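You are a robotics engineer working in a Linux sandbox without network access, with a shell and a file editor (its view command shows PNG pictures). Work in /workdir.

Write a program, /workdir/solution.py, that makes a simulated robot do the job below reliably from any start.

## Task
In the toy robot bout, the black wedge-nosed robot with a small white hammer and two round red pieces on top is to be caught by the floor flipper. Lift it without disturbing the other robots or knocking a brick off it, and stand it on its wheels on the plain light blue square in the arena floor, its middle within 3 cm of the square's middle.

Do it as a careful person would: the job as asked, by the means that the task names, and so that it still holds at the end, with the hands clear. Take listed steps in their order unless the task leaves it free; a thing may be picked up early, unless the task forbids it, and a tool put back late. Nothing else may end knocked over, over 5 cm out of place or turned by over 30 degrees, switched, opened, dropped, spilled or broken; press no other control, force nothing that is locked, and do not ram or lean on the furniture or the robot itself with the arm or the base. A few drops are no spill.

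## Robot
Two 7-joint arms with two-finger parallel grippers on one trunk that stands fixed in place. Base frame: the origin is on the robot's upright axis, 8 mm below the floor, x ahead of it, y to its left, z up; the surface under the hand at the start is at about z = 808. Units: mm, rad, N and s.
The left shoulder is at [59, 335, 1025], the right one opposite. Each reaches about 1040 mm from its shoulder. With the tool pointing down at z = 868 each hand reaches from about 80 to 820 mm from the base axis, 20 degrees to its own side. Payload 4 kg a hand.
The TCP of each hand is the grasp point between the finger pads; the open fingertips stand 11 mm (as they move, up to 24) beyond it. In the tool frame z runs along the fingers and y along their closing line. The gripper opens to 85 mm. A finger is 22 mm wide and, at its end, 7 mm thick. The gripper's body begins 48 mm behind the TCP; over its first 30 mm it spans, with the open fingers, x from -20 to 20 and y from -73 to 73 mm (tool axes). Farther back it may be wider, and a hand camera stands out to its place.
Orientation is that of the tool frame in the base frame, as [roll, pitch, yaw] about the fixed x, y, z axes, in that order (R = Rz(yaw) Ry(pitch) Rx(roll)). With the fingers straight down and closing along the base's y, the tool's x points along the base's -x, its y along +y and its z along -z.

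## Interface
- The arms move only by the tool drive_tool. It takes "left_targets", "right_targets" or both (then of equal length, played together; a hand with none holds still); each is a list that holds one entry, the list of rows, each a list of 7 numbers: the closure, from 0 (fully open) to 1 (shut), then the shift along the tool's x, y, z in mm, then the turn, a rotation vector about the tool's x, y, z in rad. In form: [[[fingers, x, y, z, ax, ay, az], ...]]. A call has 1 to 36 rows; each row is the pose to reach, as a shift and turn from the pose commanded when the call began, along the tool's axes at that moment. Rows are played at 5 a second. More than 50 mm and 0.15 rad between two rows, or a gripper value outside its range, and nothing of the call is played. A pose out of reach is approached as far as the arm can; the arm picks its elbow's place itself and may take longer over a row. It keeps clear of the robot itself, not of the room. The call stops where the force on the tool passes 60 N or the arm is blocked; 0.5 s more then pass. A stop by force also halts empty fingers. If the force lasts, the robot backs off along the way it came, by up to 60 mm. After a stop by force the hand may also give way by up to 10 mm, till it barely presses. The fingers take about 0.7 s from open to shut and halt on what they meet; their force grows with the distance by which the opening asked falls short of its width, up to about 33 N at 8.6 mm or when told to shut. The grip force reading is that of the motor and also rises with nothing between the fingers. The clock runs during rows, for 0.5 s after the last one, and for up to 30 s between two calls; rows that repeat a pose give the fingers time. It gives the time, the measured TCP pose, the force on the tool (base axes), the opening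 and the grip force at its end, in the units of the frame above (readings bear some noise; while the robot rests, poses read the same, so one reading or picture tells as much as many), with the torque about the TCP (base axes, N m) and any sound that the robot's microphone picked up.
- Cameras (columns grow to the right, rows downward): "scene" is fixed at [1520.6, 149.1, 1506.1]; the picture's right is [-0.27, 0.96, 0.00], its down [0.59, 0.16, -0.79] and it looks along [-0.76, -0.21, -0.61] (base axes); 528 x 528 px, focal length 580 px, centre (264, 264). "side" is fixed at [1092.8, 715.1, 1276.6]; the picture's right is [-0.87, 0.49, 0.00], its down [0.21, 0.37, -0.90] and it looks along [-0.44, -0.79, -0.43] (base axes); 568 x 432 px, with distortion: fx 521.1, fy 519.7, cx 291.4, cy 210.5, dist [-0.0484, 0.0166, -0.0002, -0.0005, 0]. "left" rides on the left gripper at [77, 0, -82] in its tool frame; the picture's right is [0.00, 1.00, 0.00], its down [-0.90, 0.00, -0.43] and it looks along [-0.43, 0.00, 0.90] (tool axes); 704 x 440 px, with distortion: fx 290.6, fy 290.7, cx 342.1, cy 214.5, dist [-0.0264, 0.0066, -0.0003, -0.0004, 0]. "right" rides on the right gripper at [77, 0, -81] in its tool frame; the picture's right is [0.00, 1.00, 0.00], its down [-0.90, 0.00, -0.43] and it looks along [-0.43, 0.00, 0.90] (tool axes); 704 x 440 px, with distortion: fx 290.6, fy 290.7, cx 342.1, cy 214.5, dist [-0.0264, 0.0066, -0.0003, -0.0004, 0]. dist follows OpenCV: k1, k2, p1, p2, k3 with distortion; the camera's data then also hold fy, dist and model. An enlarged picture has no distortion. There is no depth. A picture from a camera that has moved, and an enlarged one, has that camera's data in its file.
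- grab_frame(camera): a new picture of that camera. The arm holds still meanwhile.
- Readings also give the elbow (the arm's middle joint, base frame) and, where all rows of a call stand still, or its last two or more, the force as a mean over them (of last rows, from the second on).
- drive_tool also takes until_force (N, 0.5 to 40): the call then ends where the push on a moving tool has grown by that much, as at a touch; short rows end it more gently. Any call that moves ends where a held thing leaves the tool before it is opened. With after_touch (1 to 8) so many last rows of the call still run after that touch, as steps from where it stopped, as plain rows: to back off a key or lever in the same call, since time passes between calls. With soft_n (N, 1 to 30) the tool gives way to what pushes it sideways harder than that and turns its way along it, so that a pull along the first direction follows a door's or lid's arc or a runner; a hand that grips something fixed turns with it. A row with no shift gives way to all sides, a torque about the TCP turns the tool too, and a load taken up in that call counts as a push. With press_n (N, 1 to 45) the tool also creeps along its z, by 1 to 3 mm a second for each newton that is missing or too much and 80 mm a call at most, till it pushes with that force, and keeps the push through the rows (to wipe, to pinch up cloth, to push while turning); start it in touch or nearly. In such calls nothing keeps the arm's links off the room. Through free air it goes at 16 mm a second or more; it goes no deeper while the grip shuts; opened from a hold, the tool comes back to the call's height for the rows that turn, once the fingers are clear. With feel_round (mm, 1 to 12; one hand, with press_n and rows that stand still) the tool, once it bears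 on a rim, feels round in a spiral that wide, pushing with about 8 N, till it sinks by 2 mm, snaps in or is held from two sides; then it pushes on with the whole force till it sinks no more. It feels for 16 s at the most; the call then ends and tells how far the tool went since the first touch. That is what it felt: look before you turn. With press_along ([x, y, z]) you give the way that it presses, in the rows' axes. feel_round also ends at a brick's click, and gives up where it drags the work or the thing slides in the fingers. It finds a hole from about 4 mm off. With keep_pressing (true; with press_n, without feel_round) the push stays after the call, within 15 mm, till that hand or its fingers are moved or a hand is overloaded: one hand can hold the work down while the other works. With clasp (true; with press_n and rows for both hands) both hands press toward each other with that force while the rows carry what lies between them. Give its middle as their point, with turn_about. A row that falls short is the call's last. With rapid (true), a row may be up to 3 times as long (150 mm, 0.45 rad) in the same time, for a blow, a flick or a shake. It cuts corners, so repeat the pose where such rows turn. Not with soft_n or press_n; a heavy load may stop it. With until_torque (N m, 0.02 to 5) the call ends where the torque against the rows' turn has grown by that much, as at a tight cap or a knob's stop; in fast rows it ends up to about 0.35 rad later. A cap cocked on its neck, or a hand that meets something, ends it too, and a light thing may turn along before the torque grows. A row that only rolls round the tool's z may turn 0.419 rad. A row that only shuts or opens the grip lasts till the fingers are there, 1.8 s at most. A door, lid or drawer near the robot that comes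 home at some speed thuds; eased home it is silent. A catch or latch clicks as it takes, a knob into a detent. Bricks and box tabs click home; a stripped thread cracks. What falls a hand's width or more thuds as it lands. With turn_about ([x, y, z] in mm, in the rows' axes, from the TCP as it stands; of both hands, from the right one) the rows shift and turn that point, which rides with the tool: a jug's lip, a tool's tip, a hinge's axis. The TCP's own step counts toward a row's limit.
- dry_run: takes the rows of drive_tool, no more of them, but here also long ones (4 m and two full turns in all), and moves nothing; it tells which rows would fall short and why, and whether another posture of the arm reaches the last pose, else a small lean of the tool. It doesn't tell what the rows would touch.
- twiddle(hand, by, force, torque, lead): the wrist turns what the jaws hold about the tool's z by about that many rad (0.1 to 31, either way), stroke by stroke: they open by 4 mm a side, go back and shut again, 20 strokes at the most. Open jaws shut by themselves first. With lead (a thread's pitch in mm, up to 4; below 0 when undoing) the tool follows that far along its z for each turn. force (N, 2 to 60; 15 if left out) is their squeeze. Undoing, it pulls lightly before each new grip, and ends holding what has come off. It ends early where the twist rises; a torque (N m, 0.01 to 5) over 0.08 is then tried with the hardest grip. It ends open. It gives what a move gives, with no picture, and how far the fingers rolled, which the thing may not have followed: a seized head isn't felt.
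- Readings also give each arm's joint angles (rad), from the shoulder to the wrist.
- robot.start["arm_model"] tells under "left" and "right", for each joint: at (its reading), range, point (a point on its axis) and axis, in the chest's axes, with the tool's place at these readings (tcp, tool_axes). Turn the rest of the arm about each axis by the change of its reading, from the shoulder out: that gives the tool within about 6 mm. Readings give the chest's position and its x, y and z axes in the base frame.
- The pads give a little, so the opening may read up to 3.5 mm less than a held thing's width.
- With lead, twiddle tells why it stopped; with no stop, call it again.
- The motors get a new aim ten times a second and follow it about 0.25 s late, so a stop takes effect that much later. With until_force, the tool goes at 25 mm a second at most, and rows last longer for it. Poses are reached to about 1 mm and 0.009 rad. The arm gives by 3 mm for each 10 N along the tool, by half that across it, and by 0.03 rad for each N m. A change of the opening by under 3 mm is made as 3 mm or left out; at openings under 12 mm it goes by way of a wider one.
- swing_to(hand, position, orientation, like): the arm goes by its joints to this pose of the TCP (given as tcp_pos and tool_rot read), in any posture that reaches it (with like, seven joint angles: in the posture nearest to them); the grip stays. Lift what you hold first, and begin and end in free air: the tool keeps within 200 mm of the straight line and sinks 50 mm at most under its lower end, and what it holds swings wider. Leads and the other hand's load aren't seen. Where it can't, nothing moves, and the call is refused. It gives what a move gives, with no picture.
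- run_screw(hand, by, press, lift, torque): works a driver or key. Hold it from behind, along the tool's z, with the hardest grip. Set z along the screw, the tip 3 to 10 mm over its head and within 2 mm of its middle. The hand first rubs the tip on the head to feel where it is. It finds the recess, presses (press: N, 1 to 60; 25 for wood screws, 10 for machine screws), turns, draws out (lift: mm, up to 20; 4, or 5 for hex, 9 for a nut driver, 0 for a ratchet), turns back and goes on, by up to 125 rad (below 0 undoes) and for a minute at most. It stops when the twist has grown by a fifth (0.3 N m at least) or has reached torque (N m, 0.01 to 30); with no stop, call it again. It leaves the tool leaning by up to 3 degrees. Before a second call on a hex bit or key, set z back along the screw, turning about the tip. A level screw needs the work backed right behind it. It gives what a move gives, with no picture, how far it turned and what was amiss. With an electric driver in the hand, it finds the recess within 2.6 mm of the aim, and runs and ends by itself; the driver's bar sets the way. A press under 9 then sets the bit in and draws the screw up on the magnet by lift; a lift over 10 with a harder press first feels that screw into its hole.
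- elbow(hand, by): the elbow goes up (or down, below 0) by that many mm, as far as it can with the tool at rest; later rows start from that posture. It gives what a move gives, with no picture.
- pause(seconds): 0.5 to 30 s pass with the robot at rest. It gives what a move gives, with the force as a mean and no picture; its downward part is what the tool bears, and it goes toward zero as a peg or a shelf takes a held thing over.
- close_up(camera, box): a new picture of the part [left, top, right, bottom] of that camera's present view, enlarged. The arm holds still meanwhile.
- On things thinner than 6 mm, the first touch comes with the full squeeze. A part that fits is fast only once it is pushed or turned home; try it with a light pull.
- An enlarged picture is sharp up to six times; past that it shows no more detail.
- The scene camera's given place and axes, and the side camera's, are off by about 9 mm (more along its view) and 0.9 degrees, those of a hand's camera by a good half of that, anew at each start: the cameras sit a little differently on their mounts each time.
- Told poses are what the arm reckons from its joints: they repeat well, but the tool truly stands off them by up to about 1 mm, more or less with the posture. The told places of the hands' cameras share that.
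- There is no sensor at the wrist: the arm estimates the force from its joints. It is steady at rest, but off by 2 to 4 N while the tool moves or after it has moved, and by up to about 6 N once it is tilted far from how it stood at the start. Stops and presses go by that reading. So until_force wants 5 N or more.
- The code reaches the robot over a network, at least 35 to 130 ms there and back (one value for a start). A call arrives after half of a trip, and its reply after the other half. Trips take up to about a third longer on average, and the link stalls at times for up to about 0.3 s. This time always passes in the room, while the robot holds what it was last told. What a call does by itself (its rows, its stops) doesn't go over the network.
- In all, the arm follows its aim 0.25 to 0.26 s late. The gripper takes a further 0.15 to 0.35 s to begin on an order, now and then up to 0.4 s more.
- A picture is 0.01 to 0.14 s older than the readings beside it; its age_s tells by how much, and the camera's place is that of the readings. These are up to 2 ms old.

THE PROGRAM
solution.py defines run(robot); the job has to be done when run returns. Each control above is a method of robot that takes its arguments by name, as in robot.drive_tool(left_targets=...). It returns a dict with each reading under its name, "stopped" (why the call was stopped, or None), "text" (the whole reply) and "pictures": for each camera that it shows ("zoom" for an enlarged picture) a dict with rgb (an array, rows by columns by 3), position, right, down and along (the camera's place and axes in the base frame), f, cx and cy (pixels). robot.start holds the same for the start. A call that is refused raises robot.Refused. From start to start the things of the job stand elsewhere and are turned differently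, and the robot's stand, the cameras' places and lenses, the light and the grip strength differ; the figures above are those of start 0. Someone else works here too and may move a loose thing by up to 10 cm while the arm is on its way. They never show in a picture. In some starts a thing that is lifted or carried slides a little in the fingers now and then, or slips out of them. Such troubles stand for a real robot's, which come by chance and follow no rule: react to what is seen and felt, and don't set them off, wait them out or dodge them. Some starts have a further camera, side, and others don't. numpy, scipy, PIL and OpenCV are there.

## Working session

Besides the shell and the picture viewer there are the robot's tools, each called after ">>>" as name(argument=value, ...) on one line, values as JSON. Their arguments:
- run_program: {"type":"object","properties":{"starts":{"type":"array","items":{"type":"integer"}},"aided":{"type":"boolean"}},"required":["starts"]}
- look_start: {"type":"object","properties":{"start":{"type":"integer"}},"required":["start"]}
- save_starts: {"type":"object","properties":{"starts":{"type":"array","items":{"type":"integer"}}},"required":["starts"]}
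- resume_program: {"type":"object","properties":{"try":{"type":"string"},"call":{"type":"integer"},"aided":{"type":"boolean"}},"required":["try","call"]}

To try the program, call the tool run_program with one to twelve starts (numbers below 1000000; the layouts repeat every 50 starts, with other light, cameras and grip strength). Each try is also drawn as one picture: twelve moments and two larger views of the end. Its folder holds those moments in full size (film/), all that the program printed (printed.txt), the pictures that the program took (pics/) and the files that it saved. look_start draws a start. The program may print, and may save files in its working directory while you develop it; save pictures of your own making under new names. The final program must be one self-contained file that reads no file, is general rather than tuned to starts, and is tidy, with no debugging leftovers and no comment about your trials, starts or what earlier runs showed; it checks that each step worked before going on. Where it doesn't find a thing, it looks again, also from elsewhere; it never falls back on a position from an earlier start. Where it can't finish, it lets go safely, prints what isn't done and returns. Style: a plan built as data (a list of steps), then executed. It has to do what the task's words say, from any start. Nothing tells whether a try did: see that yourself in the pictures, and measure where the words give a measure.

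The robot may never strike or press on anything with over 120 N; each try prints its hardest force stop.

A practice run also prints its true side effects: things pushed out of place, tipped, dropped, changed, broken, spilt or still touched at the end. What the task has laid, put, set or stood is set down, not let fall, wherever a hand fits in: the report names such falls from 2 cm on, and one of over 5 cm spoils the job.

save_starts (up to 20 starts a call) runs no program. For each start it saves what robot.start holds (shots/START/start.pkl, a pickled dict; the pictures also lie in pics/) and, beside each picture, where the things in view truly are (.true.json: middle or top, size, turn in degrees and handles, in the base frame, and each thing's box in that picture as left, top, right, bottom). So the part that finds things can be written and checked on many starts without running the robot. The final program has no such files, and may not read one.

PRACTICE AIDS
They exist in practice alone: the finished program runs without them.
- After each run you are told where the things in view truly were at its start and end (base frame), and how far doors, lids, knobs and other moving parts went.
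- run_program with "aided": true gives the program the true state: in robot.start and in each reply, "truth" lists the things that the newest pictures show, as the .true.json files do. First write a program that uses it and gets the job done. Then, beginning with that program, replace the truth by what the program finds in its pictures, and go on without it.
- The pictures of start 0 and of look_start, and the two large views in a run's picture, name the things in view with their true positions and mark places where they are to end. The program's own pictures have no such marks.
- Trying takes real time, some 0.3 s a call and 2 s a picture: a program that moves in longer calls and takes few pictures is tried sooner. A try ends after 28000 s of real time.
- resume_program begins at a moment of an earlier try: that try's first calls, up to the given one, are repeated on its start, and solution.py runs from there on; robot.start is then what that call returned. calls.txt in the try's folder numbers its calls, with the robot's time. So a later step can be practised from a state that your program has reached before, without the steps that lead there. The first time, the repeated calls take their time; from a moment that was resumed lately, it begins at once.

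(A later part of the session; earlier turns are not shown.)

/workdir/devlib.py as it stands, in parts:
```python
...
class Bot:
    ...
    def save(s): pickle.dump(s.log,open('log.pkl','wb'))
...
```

>>> run_program(starts=[0,1,2,3,6,7,8,9], aided=true)

```text
start 0: the program ran to its end; ended at 162 s after 148 calls; force stops 0; side effects: none; picture: runs/008_start0/film.png
truly, at the start (base frame, mm): black wedge toy robot middle [861.0, -245.0, 830.0], turned -94.0 degrees; blue floor flipper square top [975.0, 243.0, 808.0], turned -95.0 degrees; yellow armour brick middle [620.0, 106.0, 850.0], turned -25.0 degrees; grey flywheel middle [660.0, 88.0, 853.0], turned to 0.0 degrees (shut 0.0, open 360.0); trophy cup middle [505.0, -782.0, 861.0], turned -105.0 degrees; red spinner toy robot rear wheels middle [624.0, 105.0, 820.0], turned to 0.0 degrees (shut 0.0, open 360.0); red spinner toy robot middle [652.0, 92.0, 830.0], turned -25.0 degrees; thin black rod middle [669.0, 220.0, 810.0], turned -95.0 degrees; red spinner toy robot front wheels middle [664.0, 86.0, 820.0], turned to 0.0 degrees (shut 0.0, open 360.0); blue armour brick middle [539.0, -459.0, 850.0], turned 5.0 degrees; white flipper toy robot rear wheels middle [543.0, -459.0, 820.0], turned to -0.0 degrees (shut 0.0, open 360.0); white flipper toy robot middle [580.0, -456.0, 828.0], turned 5.0 degrees; blue armour brick middle [599.0, -90.0, 850.0], turned 20.0 degrees; grey scoop of the white robot middle [597.0, -454.0, 833.0], turned to -0.0 degrees (shut 0.0, open 70.0); red score dial middle [511.0, -910.0, 825.0], turned to 0.0 degrees (shut 0.0, open 200.0); grey scoop of the green robot middle [653.0, -71.0, 833.0], turned to -0.0 degrees (shut 0.0, open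 70.0)
truly, at the end (base frame, mm): black wedge toy robot middle [975.0, 242.0, 830.0], turned 0.0 degrees; blue floor flipper square top [975.0, 243.0, 808.0], turned -95.0 degrees; blue armour brick middle [539.0, -459.0, 850.0], turned 5.0 degrees; grey scoop of the white robot middle [597.0, -454.0, 833.0], turned to -0.0 degrees (shut 0.0, open 70.0); white flipper toy robot middle [580.0, -456.0, 828.0], turned 5.0 degrees; white flipper toy robot rear wheels middle [543.0, -459.0, 820.0], turned to -0.0 degrees (shut 0.0, open 360.0); white flipper toy robot front wheels middle [587.0, -455.0, 820.0], turned to -0.0 degrees (shut 0.0, open 360.0); blue armour brick middle [599.0, -90.0, 850.0], turned 20.0 degrees; sponge middle [721.0, -440.0, 825.0]; thin black rod middle [669.0, 220.0, 810.0], turned -95.0 degrees; green flipper toy robot rear wheels middle [603.0, -89.0, 820.0], turned to -0.0 degrees (shut 0.0, open 360.0); green flipper toy robot middle [638.0, -76.0, 828.0], turned 20.0 degrees; grey scoop of the green robot middle [653.0, -71.0, 833.0], turned to -0.0 degrees (shut 0.0, open 70.0); green flipper toy robot front wheels middle [644.0, -74.0, 820.0], turned to -0.0 degrees (shut 0.0, open 360.0); yellow armour brick middle [620.0, 106.0, 850.0], turned -25.0 degrees; red spinner toy robot rear wheels middle [624.0, 105.0, 820.0], turned to 0.0 degrees (shut 0.0, open 360.0)
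truly, parts that move: grey flywheel turns from 0 (shut) to 360 (open) degrees: 0 at the start, 0 to 0 on the way, 0 at the end; red spinner toy robot rear wheels turns from 0 (shut) to 360 (open) degrees: 0 at the start, 0 to 0 on the way, 0 at the end; red spinner toy robot front wheels turns from 0 (shut) to 360 (open) degrees: 0 at the start, 0 to 0 on the way, 0 at the end; white flipper toy robot rear wheels turns from 0 (shut) to 360 (open) degrees: -0 at the start, -0 to -0 on the way, -0 at the end; grey scoop of the white robot turns from 0 (shut) to 70 (open) degrees: -0 at the start, -0 to -0 on the way, -0 at the end; red score dial turns from 0 (shut) to 200 (open) degrees: 0 at the start, 0 to 0 on the way, 0 at the end; grey scoop of the green robot turns from 0 (shut) to 70 (open) degrees: -0 at the start, -0 to -0 on the way, -0 at the end; green flipper toy robot rear wheels turns from 0 (shut) to 360 (open) degrees: -0 at the start, -0 to -0 on the way, -0 at the end

start 1: the program ran to its end; ended at 103 s after 77 calls; force stops 0; side effects: none; picture: runs/008_start1/film.png
truly, at the start (base frame, mm): black wedge toy robot middle [901.0, -179.0, 829.0], turned -90.0 degrees; blue floor flipper square top [931.0, 321.0, 807.0], turned -91.0 degrees; yellow armour brick middle [585.0, 162.0, 849.0], turned -21.0 degrees; trophy cup middle [526.0, -732.0, 860.0], turned -101.0 degrees; grey flywheel middle [626.0, 146.0, 851.0], turned to 0.0 degrees (shut 0.0, open 360.0); red spinner toy robot rear wheels middle [589.0, 161.0, 819.0], turned to 0.0 degrees (shut 0.0, open 360.0); red spinner toy robot middle [618.0, 150.0, 828.0], turned -21.0 degrees; thin black rod middle [626.0, 279.0, 809.0], turned -91.0 degrees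; red spinner toy robot front wheels middle [630.0, 145.0, 819.0], turned to 0.0 degrees (shut 0.0, open 360.0); blue armour brick middle [540.0, -407.0, 849.0], turned 9.0 degrees; white flipper toy robot rear wheels middle [543.0, -407.0, 819.0], turned to -0.0 degrees (shut 0.0, open 360.0); red score dial middle [540.0, -859.0, 824.0], turned to 0.0 degrees (shut 0.0, open 200.0); white flipper toy robot middle [580.0, -401.0, 826.0], turned 9.0 degrees; blue armour brick middle [576.0, -35.0, 849.0], turned 24.0 degrees; grey scoop of the white robot middle [597.0, -399.0, 832.0], turned to -0.0 degrees (shut 0.0, open 70.0); white flipper toy robot front wheels middle [587.0, -400.0, 819.0], turned to -0.0 degrees (shut 0.0, open 360.0)
truly, at the end (base frame, mm): black wedge toy robot middle [933.0, 322.0, 829.0], turned 1.0 degrees; blue floor flipper square top [931.0, 321.0, 807.0], turned -91.0 degrees; blue armour brick middle [540.0, -407.0, 849.0], turned 9.0 degrees; grey scoop of the white robot middle [597.0, -399.0, 832.0], turned to -0.0 degrees (shut 0.0, open 70.0); white flipper toy robot middle [580.0, -401.0, 826.0], turned 9.0 degrees; white flipper toy robot rear wheels middle [543.0, -407.0, 819.0], turned to -0.0 degrees (shut 0.0, open 360.0); white flipper toy robot front wheels middle [587.0, -400.0, 819.0], turned to -0.0 degrees (shut 0.0, open 360.0); thin black rod middle [626.0, 279.0, 809.0], turned -91.0 degrees; sponge middle [720.0, -377.0, 823.0]; yellow armour brick middle [585.0, 162.0, 849.0], turned -21.0 degrees; grey flywheel middle [626.0, 146.0, 851.0], turned to 0.0 degrees (shut 0.0, open 360.0); red spinner toy robot rear wheels middle [589.0, 161.0, 819.0], turned to 0.0 degrees (shut 0.0, open 360.0); red spinner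 toy robot middle [618.0, 150.0, 828.0], turned -21.0 degrees; blue armour brick middle [576.0, -35.0, 849.0], turned 24.0 degrees; red spinner toy robot front wheels middle [630.0, 145.0, 819.0], turned to 0.0 degrees (shut 0.0, open 360.0); dial middle [818.0, -459.0, 855.0], turned to 0.0 degrees (shut 0.0, open 355.0)
truly, parts that move: grey flywheel turns from 0 (shut) to 360 (open) degrees: 0 at the start, 0 to 0 on the way, 0 at the end; red spinner toy robot rear wheels turns from 0 (shut) to 360 (open) degrees: 0 at the start, 0 to 0 on the way, 0 at the end; red spinner toy robot front wheels turns from 0 (shut) to 360 (open) degrees: 0 at the start, 0 to 0 on the way, 0 at the end; white flipper toy robot rear wheels turns from 0 (shut) to 360 (open) degrees: -0 at the start, -0 to -0 on the way, -0 at the end; red score dial turns from 0 (shut) to 200 (open) degrees: 0 at the start, 0 to 0 on the way, 0 at the end; grey scoop of the white robot turns from 0 (shut) to 70 (open) degrees: -0 at the start, -0 to -0 on the way, -0 at the end; white flipper toy robot front wheels turns from 0 (shut) to 360 (open) degrees: -0 at the start, -0 to -0 on the way, -0 at the end; grey scoop of the green robot turns from 0 (shut) to 70 (open) degrees: -0 at the start, -0 to -0 on the way, -0 at the end

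start 2: the program ran to its end; ended at 102 s after 75 calls; force stops 0; side effects: none; picture: runs/008_start2/film.png
truly, at the start (base frame, mm): black wedge toy robot middle [851.0, -308.0, 829.0], turned -94.0 degrees; blue floor flipper square top [984.0, 221.0, 807.0], turned -95.0 degrees; yellow armour brick middle [630.0, 82.0, 849.0], turned -25.0 degrees; grey flywheel middle [670.0, 64.0, 851.0], turned to 0.0 degrees (shut 0.0, open 360.0); red spinner toy robot rear wheels middle [634.0, 81.0, 819.0], turned to 0.0 degrees (shut 0.0, open 360.0); red spinner toy robot middle [662.0, 68.0, 828.0], turned -25.0 degrees; thin black rod middle [678.0, 196.0, 809.0], turned -95.0 degrees; red spinner toy robot front wheels middle [674.0, 62.0, 819.0], turned to 0.0 degrees (shut 0.0, open 360.0); blue armour brick middle [610.0, -115.0, 849.0], turned 20.0 degrees; blue armour brick middle [552.0, -484.0, 849.0], turned 5.0 degrees; grey scoop of the green robot middle [664.0, -94.0, 832.0], turned to -0.0 degrees (shut 0.0, open 70.0); green flipper toy robot middle [648.0, -100.0, 826.0], turned 20.0 degrees; green flipper toy robot rear wheels middle [614.0, -113.0, 819.0], turned to -0.0 degrees (shut 0.0, open 360.0); green flipper toy robot front wheels middle [655.0, -98.0, 819.0], turned to -0.0 degrees (shut 0.0, open 360.0); white flipper toy robot rear wheels middle [556.0, -483.0, 819.0], turned to -0.0 degrees (shut 0.0, open 360.0); white flipper toy robot middle [593.0, -480.0, 826.0], turned 5.0 degrees
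truly, at the end (base frame, mm): black wedge toy robot middle [982.0, 220.0, 829.0], turned 0.0 degrees; blue floor flipper square top [984.0, 221.0, 807.0], turned -95.0 degrees; blue armour brick middle [552.0, -484.0, 849.0], turned 5.0 degrees; grey scoop of the white robot middle [610.0, -478.0, 832.0], turned to -0.0 degrees (shut 0.0, open 70.0); white flipper toy robot middle [593.0, -480.0, 826.0], turned 5.0 degrees; white flipper toy robot rear wheels middle [556.0, -483.0, 819.0], turned to -0.0 degrees (shut 0.0, open 360.0); white flipper toy robot front wheels middle [600.0, -479.0, 819.0], turned to -0.0 degrees (shut 0.0, open 360.0); blue armour brick middle [610.0, -115.0, 849.0], turned 20.0 degrees; green flipper toy robot rear wheels middle [614.0, -113.0, 819.0], turned to -0.0 degrees (shut 0.0, open 360.0); green flipper toy robot middle [648.0, -100.0, 826.0], turned 20.0 degrees; sponge middle [734.0, -463.0, 823.0]; grey scoop of the green robot middle [664.0, -94.0, 832.0], turned to -0.0 degrees (shut 0.0, open 70.0); thin black rod middle [678.0, 196.0, 809.0], turned -95.0 degrees; green flipper toy robot front wheels middle [655.0, -98.0, 819.0], turned to -0.0 degrees (shut 0.0, open 360.0); yellow armour brick middle [630.0, 82.0, 849.0], turned -25.0 degrees; red spinner toy robot rear wheels middle [634.0, 81.0, 819.0], turned to 0.0 degrees (shut 0.0, open 360.0)
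truly, parts that move: grey flywheel turns from 0 (shut) to 360 (open) degrees: 0 at the start, 0 to 0 on the way, 0 at the end; red spinner toy robot rear wheels turns from 0 (shut) to 360 (open) degrees: 0 at the start, 0 to 0 on the way, 0 at the end; red spinner toy robot front wheels turns from 0 (shut) to 360 (open) degrees: 0 at the start, 0 to 0 on the way, 0 at the end; grey scoop of the green robot turns from 0 (shut) to 70 (open) degrees: -0 at the start, -0 to -0 on the way, -0 at the end; green flipper toy robot rear wheels turns from 0 (shut) to 360 (open) degrees: -0 at the start, -0 to -0 on the way, -0 at the end; green flipper toy robot front wheels turns from 0 (shut) to 360 (open) degrees: -0 at the start, -0 to -0 on the way, -0 at the end; white flipper toy robot rear wheels turns from 0 (shut) to 360 (open) degrees: -0 at the start, -0 to -0 on the way, -0 at the end; grey scoop of the white robot turns from 0 (shut) to 70 (open) degrees: -0 at the start, -0 to -0 on the way, -0 at the end

start 3: the program ran to its end; ended at 105 s after 79 calls; force stops 0; side effects: none; picture: runs/008_start3/film.png
truly, at the start (base frame, mm): black wedge toy robot middle [974.0, -190.0, 825.0], turned -82.0 degrees; blue floor flipper square top [910.0, 261.0, 803.0], turned -83.0 degrees; blue armour brick middle [612.0, -143.0, 845.0], turned 32.0 degrees; green flipper toy robot rear wheels middle [616.0, -141.0, 815.0], turned to -0.0 degrees (shut 0.0, open 360.0); yellow armour brick middle [592.0, 54.0, 845.0], turned -13.0 degrees; green flipper toy robot middle [647.0, -121.0, 822.0], turned 32.0 degrees; grey scoop of the green robot middle [661.0, -112.0, 828.0], turned to -0.0 degrees (shut 0.0, open 70.0); thin black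 rod middle [616.0, 175.0, 805.0], turned -83.0 degrees; green flipper toy robot front wheels middle [653.0, -118.0, 815.0], turned to -0.0 degrees (shut 0.0, open 360.0); grey flywheel middle [635.0, 44.0, 847.0], turned to 0.0 degrees (shut 0.0, open 360.0); red spinner toy robot rear wheels middle [596.0, 53.0, 815.0], turned to 0.0 degrees (shut 0.0, open 360.0); red spinner toy robot middle [626.0, 46.0, 824.0], turned -13.0 degrees; red spinner toy robot front wheels middle [639.0, 43.0, 815.0], turned to 0.0 degrees (shut 0.0, open 360.0)
truly, at the end (base frame, mm): black wedge toy robot middle [910.0, 261.0, 825.0], turned 0.0 degrees; blue floor flipper square top [910.0, 261.0, 803.0], turned -83.0 degrees; blue armour brick middle [612.0, -143.0, 845.0], turned 32.0 degrees; blue armour brick middle [630.0, -516.0, 845.0], turned 17.0 degrees; green flipper toy robot rear wheels middle [616.0, -141.0, 815.0], turned to -0.0 degrees (shut 0.0, open 360.0); white flipper toy robot middle [670.0, -504.0, 822.0], turned 17.0 degrees; white flipper toy robot rear wheels middle [634.0, -515.0, 815.0], turned to -0.0 degrees (shut 0.0, open 360.0); grey scoop of the white robot middle [686.0, -499.0, 828.0], turned to -0.0 degrees (shut 0.0, open 70.0); green flipper toy robot middle [647.0, -121.0, 822.0], turned 32.0 degrees; white flipper toy robot front wheels middle [676.0, -502.0, 815.0], turned to -0.0 degrees (shut 0.0, open 360.0); grey scoop of the green robot middle [661.0, -112.0, 828.0], turned to -0.0 degrees (shut 0.0, open 70.0); green flipper toy robot front wheels middle [653.0, -118.0, 815.0], turned to -0.0 degrees (shut 0.0, open 360.0); thin black rod middle [616.0, 175.0, 805.0], turned -83.0 degrees; sponge middle [804.0, -459.0, 819.0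]; yellow armour brick middle [592.0, 54.0, 845.0], turned -13.0 degrees
truly, parts that move: green flipper toy robot rear wheels turns from 0 (shut) to 360 (open) degrees: -0 at the start, -0 to -0 on the way, -0 at the end; grey scoop of the green robot turns from 0 (shut) to 70 (open) degrees: -0 at the start, -0 to -0 on the way, -0 at the end; green flipper toy robot front wheels turns from 0 (shut) to 360 (open) degrees: -0 at the start, -0 to -0 on the way, -0 at the end; grey flywheel turns from 0 (shut) to 360 (open) degrees: 0 at the start, 0 to 0 on the way, 0 at the end; red spinner toy robot rear wheels turns from 0 (shut) to 360 (open) degrees: 0 at the start, 0 to 0 on the way, 0 at the end; red spinner toy robot front wheels turns from 0 (shut) to 360 (open) degrees: 0 at the start, 0 to 0 on the way, 0 at the end; white flipper toy robot rear wheels turns from 0 (shut) to 360 (open) degrees: -0 at the start, -0 to -0 on the way, -0 at the end; grey scoop of the white robot turns from 0 (shut) to 70 (open) degrees: -0 at the start, -0 to -0 on the way, -0 at the end

start 6: the program ran to its end; ended at 98 s after 75 calls; force stops 0; side effects: none; picture: runs/008_start6/film.png
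truly, at the start (base frame, mm): black wedge toy robot middle [903.0, -281.0, 816.0], turned -93.0 degrees; blue floor flipper square top [971.0, 233.0, 794.0], turned -94.0 degrees; yellow armour brick middle [620.0, 88.0, 836.0], turned -24.0 degrees; blue armour brick middle [604.0, -110.0, 836.0], turned 21.0 degrees; red spinner toy robot rear wheels middle [624.0, 86.0, 806.0], turned to 0.0 degrees (shut 0.0, open 360.0); grey flywheel middle [660.0, 70.0, 839.0], turned to 0.0 degrees (shut 0.0, open 360.0); red spinner toy robot middle [652.0, 74.0, 816.0], turned -24.0 degrees; green flipper toy robot rear wheels middle [607.0, -108.0, 806.0], turned to -0.0 degrees (shut 0.0, open 360.0); green flipper toy robot middle [642.0, -95.0, 814.0], turned 21.0 degrees; thin black rod middle [665.0, 202.0, 796.0], turned -94.0 degrees; red spinner toy robot front wheels middle [664.0, 68.0, 806.0], turned to 0.0 degrees (shut 0.0, open 360.0); grey scoop of the green robot middle [658.0, -89.0, 819.0], turned to -0.0 degrees (shut 0.0, open 70.0); green flipper toy robot front wheels middle [648.0, -92.0, 806.0], turned to -0.0 degrees (shut 0.0, open 360.0); blue armour brick middle [554.0, -480.0, 836.0], turned 6.0 degrees; white flipper toy robot rear wheels middle [558.0, -480.0, 806.0], turned to -0.0 degrees (shut 0.0, open 360.0); white flipper toy robot middle [594.0, -475.0, 814.0], turned 6.0 degrees
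truly, at the end (base frame, mm): black wedge toy robot middle [972.0, 234.0, 816.0], turned 0.0 degrees; blue floor flipper square top [971.0, 233.0, 794.0], turned -94.0 degrees; blue armour brick middle [554.0, -480.0, 836.0], turned 6.0 degrees; grey scoop of the white robot middle [611.0, -473.0, 819.0], turned to -0.0 degrees (shut 0.0, open 70.0); white flipper toy robot middle [594.0, -475.0, 814.0], turned 6.0 degrees; white flipper toy robot rear wheels middle [558.0, -480.0, 806.0], turned to -0.0 degrees (shut 0.0, open 360.0); white flipper toy robot front wheels middle [601.0, -475.0, 806.0], turned to -0.0 degrees (shut 0.0, open 360.0); blue armour brick middle [604.0, -110.0, 836.0], turned 21.0 degrees; green flipper toy robot rear wheels middle [607.0, -108.0, 806.0], turned to -0.0 degrees (shut 0.0, open 360.0); sponge middle [735.0, -456.0, 811.0]; green flipper toy robot middle [642.0, -95.0, 814.0], turned 21.0 degrees; thin black rod middle [665.0, 202.0, 796.0], turned -94.0 degrees; grey scoop of the green robot middle [658.0, -89.0, 819.0], turned to -0.0 degrees (shut 0.0, open 70.0); green flipper toy robot front wheels middle [648.0, -92.0, 806.0], turned to -0.0 degrees (shut 0.0, open 360.0); yellow armour brick middle [620.0, 88.0, 836.0], turned -24.0 degrees; red spinner toy robot rear wheels middle [624.0, 86.0, 806.0], turned to 0.0 degrees (shut 0.0, open 360.0)
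truly, parts that move: red spinner toy robot rear wheels turns from 0 (shut) to 360 (open) degrees: 0 at the start, 0 to 0 on the way, 0 at the end; grey flywheel turns from 0 (shut) to 360 (open) degrees: 0 at the start, 0 to 0 on the way, 0 at the end; green flipper toy robot rear wheels turns from 0 (shut) to 360 (open) degrees: -0 at the start, -0 to -0 on the way, -0 at the end; red spinner toy robot front wheels turns from 0 (shut) to 360 (open) degrees: 0 at the start, 0 to 0 on the way, 0 at the end; grey scoop of the green robot turns from 0 (shut) to 70 (open) degrees: -0 at the start, -0 to -0 on the way, -0 at the end; green flipper toy robot front wheels turns from 0 (shut) to 360 (open) degrees: -0 at the start, -0 to -0 on the way, -0 at the end; white flipper toy robot rear wheels turns from 0 (shut) to 360 (open) degrees: -0 at the start, -0 to -0 on the way, -0 at the end; grey scoop of the white robot turns from 0 (shut) to 70 (open) degrees: -0 at the start, -0 to -0 on the way, -0 at the end

start 7: the program ran to its end; ended at 102 s after 78 calls; force stops 0; side effects: none; picture: runs/008_start7/film.png
truly, at the start (base frame, mm): black wedge toy robot middle [819.0, -131.0, 815.0], turned -89.0 degrees; blue floor flipper square top [902.0, 382.0, 793.0], turned -90.0 degrees; blue armour brick middle [559.0, 15.0, 835.0], turned 25.0 degrees; yellow armour brick middle [562.0, 213.0, 835.0], turned -20.0 degrees; blue armour brick middle [534.0, -357.0, 835.0], turned 10.0 degrees; grey scoop of the white robot middle [591.0, -347.0, 818.0], turned to -0.0 degrees (shut 0.0, open 70.0); grey flywheel middle [603.0, 198.0, 837.0], turned to 0.0 degrees (shut 0.0, open 360.0); green flipper toy robot rear wheels middle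 [563.0, 17.0, 805.0], turned to -0.0 degrees (shut 0.0, open 360.0); white flipper toy robot middle [574.0, -350.0, 812.0], turned 10.0 degrees; green flipper toy robot middle [596.0, 33.0, 812.0], turned 25.0 degrees; white flipper toy robot rear wheels middle [538.0, -357.0, 805.0], turned to -0.0 degrees (shut 0.0, open 360.0); white flipper toy robot front wheels middle [581.0, -349.0, 805.0], turned to -0.0 degrees (shut 0.0, open 360.0); red spinner toy robot rear wheels middle [566.0, 212.0, 805.0], turned to 0.0 degrees (shut 0.0, open 360.0); red spinner toy robot middle [595.0, 201.0, 815.0], turned -20.0 degrees; grey scoop of the green robot middle [611.0, 40.0, 818.0], turned to -0.0 degrees (shut 0.0, open 70.0); thin black rod middle [600.0, 331.0, 795.0], turned -90.0 degrees
truly, at the end (base frame, mm): black wedge toy robot middle [903.0, 382.0, 815.0], turned 1.0 degrees; blue floor flipper square top [902.0, 382.0, 793.0], turned -90.0 degrees; blue armour brick middle [534.0, -357.0, 835.0], turned 10.0 degrees; grey scoop of the white robot middle [591.0, -347.0, 818.0], turned to -0.0 degrees (shut 0.0, open 70.0); white flipper toy robot middle [574.0, -350.0, 812.0], turned 10.0 degrees; white flipper toy robot front wheels middle [581.0, -349.0, 805.0], turned to -0.0 degrees (shut 0.0, open 360.0); thin black rod middle [600.0, 331.0, 795.0], turned -90.0 degrees; yellow armour brick middle [562.0, 213.0, 835.0], turned -20.0 degrees; grey flywheel middle [603.0, 198.0, 837.0], turned to 0.0 degrees (shut 0.0, open 360.0); sponge middle [713.0, -321.0, 810.0]; red spinner toy robot rear wheels middle [566.0, 212.0, 805.0], turned to 0.0 degrees (shut 0.0, open 360.0); red spinner toy robot middle [595.0, 201.0, 815.0], turned -20.0 degrees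; red spinner toy robot front wheels middle [607.0, 197.0, 805.0], turned to 0.0 degrees (shut 0.0, open 360.0); dial middle [814.0, -401.0, 841.0], turned to 0.0 degrees (shut 0.0, open 355.0); kitchen timer middle [814.0, -401.0, 811.0], turned -80.0 degrees; blue armour brick middle [559.0, 15.0, 835.0], turned 25.0 degrees
truly, parts that move: grey scoop of the white robot turns from 0 (shut) to 70 (open) degrees: -0 at the start, -0 to -0 on the way, -0 at the end; grey flywheel turns from 0 (shut) to 360 (open) degrees: 0 at the start, 0 to 0 on the way, 0 at the end; green flipper toy robot rear wheels turns from 0 (shut) to 360 (open) degrees: -0 at the start, -0 to -0 on the way, -0 at the end; white flipper toy robot rear wheels turns from 0 (shut) to 360 (open) degrees: -0 at the start, -0 to -0 on the way, -0 at the end; white flipper toy robot front wheels turns from 0 (shut) to 360 (open) degrees: -0 at the start, -0 to -0 on the way, -0 at the end; red spinner toy robot rear wheels turns from 0 (shut) to 360 (open) degrees: 0 at the start, 0 to 0 on the way, 0 at the end; grey scoop of the green robot turns from 0 (shut) to 70 (open) degrees: -0 at the start, -0 to -0 on the way, -0 at the end; red spinner toy robot front wheels turns from 0 (shut) to 360 (open) degrees: 0 at the start, 0 to 0 on the way, 0 at the end

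start 8: the program ran to its end; ended at 138 s after 124 calls; force stops 0; side effects: none; picture: runs/008_start8/film.png
truly, at the start (base frame, mm): black wedge toy robot middle [982.0, -285.0, 818.0], turned -83.0 degrees; blue floor flipper square top [946.0, 237.0, 796.0], turned -84.0 degrees; blue armour brick middle [642.0, -162.0, 838.0], turned 31.0 degrees; yellow armour brick middle [624.0, 35.0, 838.0], turned -14.0 degrees; green flipper toy robot rear wheels middle [645.0, -160.0, 808.0], turned to -0.0 degrees (shut 0.0, open 360.0); thin black rod middle [650.0, 156.0, 798.0], turned -84.0 degrees; green flipper toy robot middle [677.0, -141.0, 815.0], turned 31.0 degrees; red spinner toy robot rear wheels middle [628.0, 34.0, 808.0], turned to 0.0 degrees (shut 0.0, open 360.0); grey scoop of the green robot middle [691.0, -132.0, 821.0], turned to -0.0 degrees (shut 0.0, open 70.0); grey flywheel middle [667.0, 24.0, 840.0], turned to 0.0 degrees (shut 0.0, open 360.0); green flipper toy robot front wheels middle [683.0, -137.0, 808.0], turned to -0.0 degrees (shut 0.0, open 360.0); red spinner toy robot middle [658.0, 27.0, 818.0], turned -14.0 degrees; red spinner toy robot front wheels middle [671.0, 24.0, 808.0], turned to 0.0 degrees (shut 0.0, open 360.0)
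truly, at the end (base frame, mm): black wedge toy robot middle [946.0, 237.0, 818.0], turned 0.0 degrees; blue floor flipper square top [946.0, 237.0, 796.0], turned -84.0 degrees; blue armour brick middle [642.0, -162.0, 838.0], turned 31.0 degrees; blue armour brick middle [654.0, -536.0, 838.0], turned 16.0 degrees; green flipper toy robot rear wheels middle [645.0, -160.0, 808.0], turned to -0.0 degrees (shut 0.0, open 360.0); green flipper toy robot middle [677.0, -141.0, 815.0], turned 31.0 degrees; white flipper toy robot rear wheels middle [658.0, -534.0, 808.0], turned to -0.0 degrees (shut 0.0, open 360.0); grey scoop of the green robot middle [691.0, -132.0, 821.0], turned to -0.0 degrees (shut 0.0, open 70.0); white flipper toy robot middle [693.0, -524.0, 815.0], turned 16.0 degrees; green flipper toy robot front wheels middle [683.0, -137.0, 808.0], turned to -0.0 degrees (shut 0.0, open 360.0); grey scoop of the white robot middle [710.0, -519.0, 821.0], turned to -0.0 degrees (shut 0.0, open 70.0); white flipper toy robot front wheels middle [700.0, -522.0, 808.0], turned to -0.0 degrees (shut 0.0, open 360.0); thin black rod middle [650.0, 156.0, 798.0], turned -84.0 degrees; sponge middle [829.0, -481.0, 813.0]
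truly, parts that move: green flipper toy robot rear wheels turns from 0 (shut) to 360 (open) degrees: -0 at the start, -0 to -0 on the way, -0 at the end; red spinner toy robot rear wheels turns from 0 (shut) to 360 (open) degrees: 0 at the start, 0 to 0 on the way, 0 at the end; grey scoop of the green robot turns from 0 (shut) to 70 (open) degrees: -0 at the start, -0 to -0 on the way, -0 at the end; grey flywheel turns from 0 (shut) to 360 (open) degrees: 0 at the start, 0 to 0 on the way, 0 at the end; green flipper toy robot front wheels turns from 0 (shut) to 360 (open) degrees: -0 at the start, -0 to -0 on the way, -0 at the end; red spinner toy robot front wheels turns from 0 (shut) to 360 (open) degrees: 0 at the start, 0 to 0 on the way, 0 at the end; white flipper toy robot rear wheels turns from 0 (shut) to 360 (open) degrees: -0 at the start, -0 to -0 on the way, -0 at the end; grey scoop of the white robot turns from 0 (shut) to 70 (open) degrees: -0 at the start, -0 to -0 on the way, -0 at the end

start 9: the program ran to its end; ended at 154 s after 136 calls; force stops 0; side effects: none; picture: runs/008_start9/film.png
truly, at the start (base frame, mm): black wedge toy robot middle [917.0, -344.0, 831.0], turned -95.0 degrees; blue floor flipper square top [983.0, 183.0, 809.0], turned -96.0 degrees; blue armour brick middle [601.0, -143.0, 851.0], turned 19.0 degrees; yellow armour brick middle [626.0, 53.0, 851.0], turned -26.0 degrees; green flipper toy robot rear wheels middle [605.0, -142.0, 820.0], turned to -0.0 degrees (shut 0.0, open 360.0); green flipper toy robot middle [640.0, -130.0, 828.0], turned 19.0 degrees; blue armour brick middle [533.0, -510.0, 851.0], turned 4.0 degrees; red spinner toy robot rear wheels middle [630.0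, 52.0, 820.0], turned to 0.0 degrees (shut 0.0, open 360.0); grey flywheel middle [666.0, 34.0, 853.0], turned to 0.0 degrees (shut 0.0, open 360.0); grey scoop of the green robot middle [656.0, -124.0, 833.0], turned to -0.0 degrees (shut 0.0, open 70.0); green flipper toy robot front wheels middle [646.0, -127.0, 820.0], turned to -0.0 degrees (shut 0.0, open 360.0); red spinner toy robot middle [657.0, 38.0, 830.0], turned -26.0 degrees; thin black rod middle [677.0, 166.0, 811.0], turned -96.0 degrees; white flipper toy robot middle [574.0, -508.0, 828.0], turned 4.0 degrees; white flipper toy robot rear wheels middle [537.0, -510.0, 820.0], turned to -0.0 degrees (shut 0.0, open 360.0); grey scoop of the white robot middle [591.0, -506.0, 833.0], turned to -0.0 degrees (shut 0.0, open 70.0)
truly, at the end (base frame, mm): black wedge toy robot middle [982.0, 181.0, 831.0], turned -1.0 degrees; blue floor flipper square top [983.0, 183.0, 809.0], turned -96.0 degrees; blue armour brick middle [533.0, -510.0, 851.0], turned 4.0 degrees; blue armour brick middle [601.0, -143.0, 851.0], turned 19.0 degrees; grey scoop of the white robot middle [591.0, -506.0, 833.0], turned to -0.0 degrees (shut 0.0, open 70.0); white flipper toy robot middle [574.0, -508.0, 828.0], turned 4.0 degrees; white flipper toy robot rear wheels middle [537.0, -510.0, 820.0], turned to -0.0 degrees (shut 0.0, open 360.0); white flipper toy robot front wheels middle [581.0, -507.0, 820.0], turned to -0.0 degrees (shut 0.0, open 360.0); green flipper toy robot rear wheels middle [605.0, -142.0, 820.0], turned to -0.0 degrees (shut 0.0, open 360.0); green flipper toy robot middle [640.0, -130.0, 828.0], turned 19.0 degrees; grey scoop of the green robot middle [656.0, -124.0, 833.0], turned to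 -0.0 degrees (shut 0.0, open 70.0); green flipper toy robot front wheels middle [646.0, -127.0, 820.0], turned to -0.0 degrees (shut 0.0, open 360.0); sponge middle [716.0, -495.0, 825.0]; thin black rod middle [677.0, 166.0, 811.0], turned -96.0 degrees; yellow armour brick middle [626.0, 53.0, 851.0], turned -26.0 degrees
truly, parts that move: green flipper toy robot rear wheels turns from 0 (shut) to 360 (open) degrees: -0 at the start, -0 to -0 on the way, -0 at the end; red spinner toy robot rear wheels turns from 0 (shut) to 360 (open) degrees: 0 at the start, 0 to 0 on the way, 0 at the end; grey flywheel turns from 0 (shut) to 360 (open) degrees: 0 at the start, 0 to 0 on the way, 0 at the end; grey scoop of the green robot turns from 0 (shut) to 70 (open) degrees: -0 at the start, -0 to -0 on the way, -0 at the end; green flipper toy robot front wheels turns from 0 (shut) to 360 (open) degrees: -0 at the start, -0 to -0 on the way, -0 at the end; white flipper toy robot rear wheels turns from 0 (shut) to 360 (open) degrees: -0 at the start, -0 to -0 on the way, -0 at the end; grey scoop of the white robot turns from 0 (shut) to 70 (open) degrees: -0 at the start, -0 to -0 on the way, -0 at the end; white flipper toy robot front wheels turns from 0 (shut) to 360 (open) degrees: -0 at the start, -0 to -0 on the way, -0 at the end
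```

```bash
cd /workdir; for s in 0 8 9; do echo == $s; grep -E "SEE|STOP|tilt" runs/008_start$s/log.txt | sed -E "s/\('armour brick'[^)]*\)//; s/\('ge toy robot',//; s/\.0//g" | cut -c1-150 | head -$((s==0?26:11)); done; for s in 1 2 3 6 7; do echo == $s;  grep -E "STOP" runs/008_start$s/log.txt | cut -c1-150;  grep -E "SEE (survey|look|there)" runs/008_start$s/log.txt | sed -E "s/\('armour brick'[^)]*\)//; s/\('ge toy robot',//; s/\.0//g; s/SEE//" | tr -d '\n[](),'; echo; done
```

```text
== 0
SEE survey 20 [ [861, -245, 830], -94, 0)] 85.1
SEE survey 24.2 [ [861, -245, 830], -94, 0)] 85.1
SEE survey 33.2 [ [861, -245, 830], -94, 0), ] 85.1
SEE look 36.9 [ [861, -245, 830], -94, 0), ] 85.1
tilt 2900000000000004
SEE hover 41.2 [ [861, -245, 830], -94, 0), ] 85.1
SEE down 43.4 [ [861, -245, 830], -94, 0), ] 85.1
SEE lift 46.2 [ [861, -243, 846], -94, 0), ] 78.8
STOP stopped in row 4 (right hand): the held thing left the tool; the commanded pose is now the measured one
SEE there 47.7 [ [860, -194, 830], -94, 0), ] 64.4
SEE end 51 [ [860, -193, 830], -94, 0), ] 85.1
SEE look 54.6 [ [860, -193, 830], -94, 0), ] 85.1
SEE look 56.9 [ [860, -193, 830], -94, 0), ] 85.1
tilt 2900000000000004
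SEE hover 61.1 [ [860, -193, 830], -94, 0), ] 85.1
SEE down 63.3 [ [860, -193, 830], -94, 0), ] 85.1
SEE lift 66 [ [860, -192, 844], -94, 0), ] 78.8
STOP stopped in row 4 (right hand): the held thing left the tool; the commanded pose is now the measured one
SEE there 67.7 [ [859, -139, 830], -94, 0), ] 64.4
SEE end 71.1 [ [859, -138, 830], -94, 0), ] 85.1
SEE look 76.9 [ [859, -138, 830], -94, 0), ] 85.1
SEE look 80.2 [ [859, -138, 830], -94, 0), ] 85.1
tilt 2900000000000004
SEE hover 84.5 [ [859, -138, 830], -94, 0), ] 85.1
SEE down 86.7 [ [859, -138, 830], -94, 0), ] 85.1
SEE lift 89.8 [ [860, -137, 845], -94, 0), ] 78.8
== 8
SEE survey 17.9 [ [982, -285, 818], -83, 0)] 85.1
SEE survey 21.9 [ [982, -285, 818], -83, 0), ] 85.1
SEE survey 30.1 [ [982, -285, 818], -83, 0), ] 85.1
SEE look 35.7 [ [982, -285, 818], -83, 0), ] 85.1
tilt 44
SEE hover 39.7 [ [982, -285, 818], -83, 0), ] 85.1
SEE down 41.9 [ [982, -285, 818], -83, 0), ] 85.1
SEE lift 44.9 [ [981, -285, 833], -83, 0), ] 78.7
SEE there 51.6 [ [850, -11, 834], -45, 0), ] 78.7
STOP stopped in row 8 (right hand): the force on the tool changed by as much as was asked; the commanded pose now lies on the row's line, as far along
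SEE touch 53.9 [ [852, -12, 818], -45, 0), ] 78.7
== 9
SEE survey 17.8 [ [917, -344, 831], -95, 0)] 85.2
SEE survey 24.1 [ [917, -344, 831], -95, 0)] 85.2
SEE survey 32.7 [ [917, -344, 831], -95, 0), ] 85.2
SEE look 37.1 [ [917, -344, 831], -95, 0), ] 85.2
tilt 32
SEE hover 41.5 [ [917, -344, 831], -95, 0), ] 85.2
SEE down 43.8 [ [917, -344, 831], -95, 0), ] 85.2
SEE lift 46.6 [ [917, -344, 844], -96, 1), ] 78.8
STOP stopped in row 4 (right hand): the held thing left the tool; the commanded pose is now the measured one
SEE there 48.2 [ [916, -291, 831], -99, 0), ] 64.4
SEE end 51.5 [ [916, -291, 831], -99, 0), ] 85.2
== 1
STOP stopped in row 8 (right hand): the force on the tool changed by as much as was asked; the commanded pose now lies on the row's line, as far along
 survey 18.7  901 -179 829 -90 0 85.1 survey 24.2  901 -179 829 -90 0 85.1 survey 32.7  901 -179 829 -90 0  85.1 look 37.2  901 -179 829 -90 0  85.1 there 52.3  804 2 844 -45 0  78.7 look 61.8  804 3 829 -45 0  85.1 look 70.6  804 3 829 -45 0  85.1 there 89.6  931 323 857 1 0  75.9 look 99.5  933 322 829 1 0  85.1
== 2
STOP stopped in row 11 (left hand): the force on the tool changed by as much as was asked; the commanded pose now lies on the row's line, as far along
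 survey 19.9  851 -308 829 -94 0 85.2 survey 24.2  851 -308 829 -94 0 85.2 survey 34  851 -308 829 -94 0  85.2 look 38.8  851 -308 829 -94 0  85.2 there 55.8  844 11 843 -45 0  78.8 look 65.8  846 10 829 -45 0  85.2 look 73.7  846 10 829 -45 0  85.2 there 88.5  983 220 851 0 4  76 look 98.3  982 220 829 0 0  85.2
== 3
STOP stopped in row 8 (right hand): the force on the tool changed by as much as was asked; the commanded pose now lies on the row's line, as far along
 survey 19.7  974 -190 825 -82 0 85.1 survey 25.4  974 -190 825 -82 0  85.1 survey 34.2  974 -190 825 -82 0  85.1 look 38.7  974 -190 825 -82 0  85.1 there 55.5  821 -13 840 -45 0  78.7 look 65.1  823 -14 825 -45 0  85.1 look 73.8  823 -14 825 -45 0  85.1 there 90.5  908 260 854 0 0  76.2 look 101.5  910 261 825 0 0  85.1
== 6
STOP stopped in row 8 (right hand): the force on the tool changed by as much as was asked; the commanded pose now lies on the row's line, as far along
 survey 18.1  903 -281 816 -93 0 85.1 survey 22.2  903 -281 816 -93 0 85.1 survey 31.7  903 -281 816 -93 0  85.1 look 36.1  903 -281 816 -93 0  85.1 there 51.6  835 10 831 -45 0  78.8 look 60.8  835 8 816 -45 0  85.1 look 68.2  835 8 816 -45 0  85.1 there 83.6  970 234 845 0 0  76 look 93.5  972 234 816 0 0  85.1
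== 7
STOP stopped in row 7 (right hand): the force on the tool changed by as much as was asked; the commanded pose now lies on the row's line, as far along
STOP stopped in row 13 (left hand): the force on the tool changed by as much as was asked; the commanded pose now lies on the row's line, as far along
 survey 18.3  819 -131 815 -89 0 85.1 survey 23.7  819 -131 815 -89 0 85.1 survey 31.2  819 -131 815 -89 0  85.1 look 35.4  819 -131 815 -89 0  85.1 there 49.3  782 1 831 -45 0  78.7 look 58.7  782 0 815 -45 0  85.1 look 67.1  782 0 815 -45 0  85.1 there 87.3  902 384 846 1 0  76.2 look 98.7  903 382 815 1 0  85.1
```

```bash
cd /workdir; for s in 0 8 9 2; do echo == $s; grep -E "SEE (lift|there|touch|end)|STOP" runs/008_start$s/log.txt | sed -E "s/\('armour brick'[^)]*\)//; s/\('ge toy robot',//; s/\.0//g; s/SEE//; s/stopped in row//; s/; the commanded.*//; s/the force on the tool changed by as much as was asked/touch/; s/the held thing left the tool/LOST/" | tr -d '[](),' | tr '\n' ';' | sed 's/; lift/\n lift/g'; echo; done; grep -A4 "SEE there" runs/008_start3/log.txt | cut -c1-120
python3 - <<'E'
import pickle
from PIL import Image
M=Image.new('RGB',(1408,1760))
k=0
for s,tag,n in ((0,'there',0),(8,'there',1),(2,'there',1),(3,'hover',0),(6,'look',0),(7,'hover',1),(9,'survey',2),(1,'survey',1)):
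    log=pickle.load(open(f'/workdir/runs/008_start{s}/log.pkl','rb'))
    l=[l for l in log if l[0]==tag][n]
    M.paste(Image.fromarray(list(l[3]['pictures'].values())[0]['rgb']),((k%2)*704,(k//2)*440)); k+=1
M.save('/workdir/pics/z.png')
E
```

```text
== 0
 lift 46.2  861 -243 846 -94 0  78.8;STOP  4 right hand: LOST; there 47.7  860 -194 830 -94 0  64.4; end 51  860 -193 830 -94 0  85.1
 lift 66  860 -192 844 -94 0  78.8;STOP  4 right hand: LOST; there 67.7  859 -139 830 -94 0  64.4; end 71.1  859 -138 830 -94 0  85.1
 lift 89.8  860 -137 845 -94 0  78.8;STOP  4 right hand: LOST; there 91.4  858 -87 830 -93 0  64.4; end 94.4  858 -87 830 -93 0  85.1
 lift 113.5  856 -84 845 -93 0  78.8;STOP  8 right hand: LOST; there 117.3  835 16 830 -58 0  64.4; end 120.3  835 16 830 -58 0  85.1
 lift 142.8  834 15 860 -58 1  76; there 148.1  974 243 859 0 1  76; touch 151.3  975 242 830 0 0  76; end 155.1  975 242 830 0 0  85.1;
== 8
 lift 44.9  981 -285 833 -83 0  78.7; there 51.6  850 -11 834 -45 0  78.7;STOP  8 right hand: touch; touch 53.9  852 -12 818 -45 0  78.7; end 56.8  852 -12 818 -45 0  85.1
 lift 79.8  853 -12 841 -45 2  76;STOP  13 left hand: LOST; there 82.8  898 131 818 -21 0  64.2; end 86  897 131 818 -21 0  85.1;STOP  8 left hand: LOST
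 lift 101.6  899 133 818 -21 0  64.2; there 101.6  899 133 818 -21 0  64.2; end 104.6  899 133 818 -21 0  85.1
 lift 122  899 134 848 -21 1  76; there 124.8  946 237 848 0 0  76;STOP  13 left hand: touch; touch 128.2  947 237 818 0 0  76; end 131.3  946 237 818 0 0  85.1;
== 9
 lift 46.6  917 -344 844 -96 1  78.8;STOP  4 right hand: LOST; there 48.2  916 -291 831 -99 0  64.4; end 51.5  916 -291 831 -99 0  85.2
 lift 67.6  915 -291 844 -99 1  78.8;STOP  5 right hand: LOST; there 70.6  914 -198 831 -100 0  64.4; end 73.9  915 -198 831 -100 0  85.2
 lift 97.6  914 -198 844 -100 0  78.8; there 104.3  844 14 845 -45 3  78.4;STOP  9 right hand: touch; touch 106.8  844 14 832 -45 2  78.4; end 110.8  842 16 831 -45 0  85.2
 lift 136.1  841 15 862 -45 0  76; there 140.8  982 183 855 0 1  76;STOP  12 left hand: touch; touch 143.9  982 181 831 0 1  76; end 147  982 181 831 -1 0  85.2;
== 2
 lift 48.4  851 -308 845 -94 0  78.8; there 55.8  844 11 843 -45 0  78.8; touch 58.2  846 10 829 -45 0  78.8; end 61.9  846 10 829 -45 0  85.2
 lift 83.3  845 10 859 -45 0  76; there 88.5  983 220 851 0 4  76;STOP  11 left hand: touch; touch 91.3  984 219 830 0 1  76; end 94.5  982 220 829 0 0  85.2;
SEE there 55.5 [('ge toy robot', [821.0, -13.0, 840.0], -45.0, 0), ('armour brick', [786.0, -14.0, 855.0], -45.0, 0)] 78
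STOP stopped in row 8 (right hand): the force on the tool changed by as much as was asked; the commanded pose now lies o
move right [825.   2. 839.] err [ 0.8 -0.4  5.5] [-0.002 -0.003 -0.001] F [-0.3, -1.2, 1.4] q [0.433, 1.051, 0.276, 1.12
SEE touch 57.9 [('ge toy robot', [823.0, -14.0, 825.0], -45.0, 0), ('armour brick', [787.0, -15.0, 840.0], -45.0, 0)] 78
fingers 0 85.1 0.0 [-0.4, -1.5, 1.3] 59.2
--
SEE there 90.5 [('ge toy robot', [908.0, 260.0, 854.0], 0.0, 0), ('armour brick', [884.0, 234.0, 869.0], 0.0, 0)] 76.2
move left [905. 261. 819.] err [1.2 0.2 6. ] [-0.001 -0.005 -0.005] F [-0.3, 0.5, 3.7] q [0.264, 1.326, 0.941, 0.473, -0
SEE touch 93.9 [('ge toy robot', [911.0, 261.0, 825.0], 0.0, 0), ('armour brick', [886.0, 235.0, 840.0], 0.0, 0)] 76.2
fingers 0 85.1 0.1 [-0.5, 0.0, -1.0] 95.7
move left [906. 261. 875.] err [-0.9 -0.3 -5.5] [-0.    -0.002  0.002] F [-0.5, -1.3, -0.4] q [0.243, 1.283, 0.941, 0.40
```

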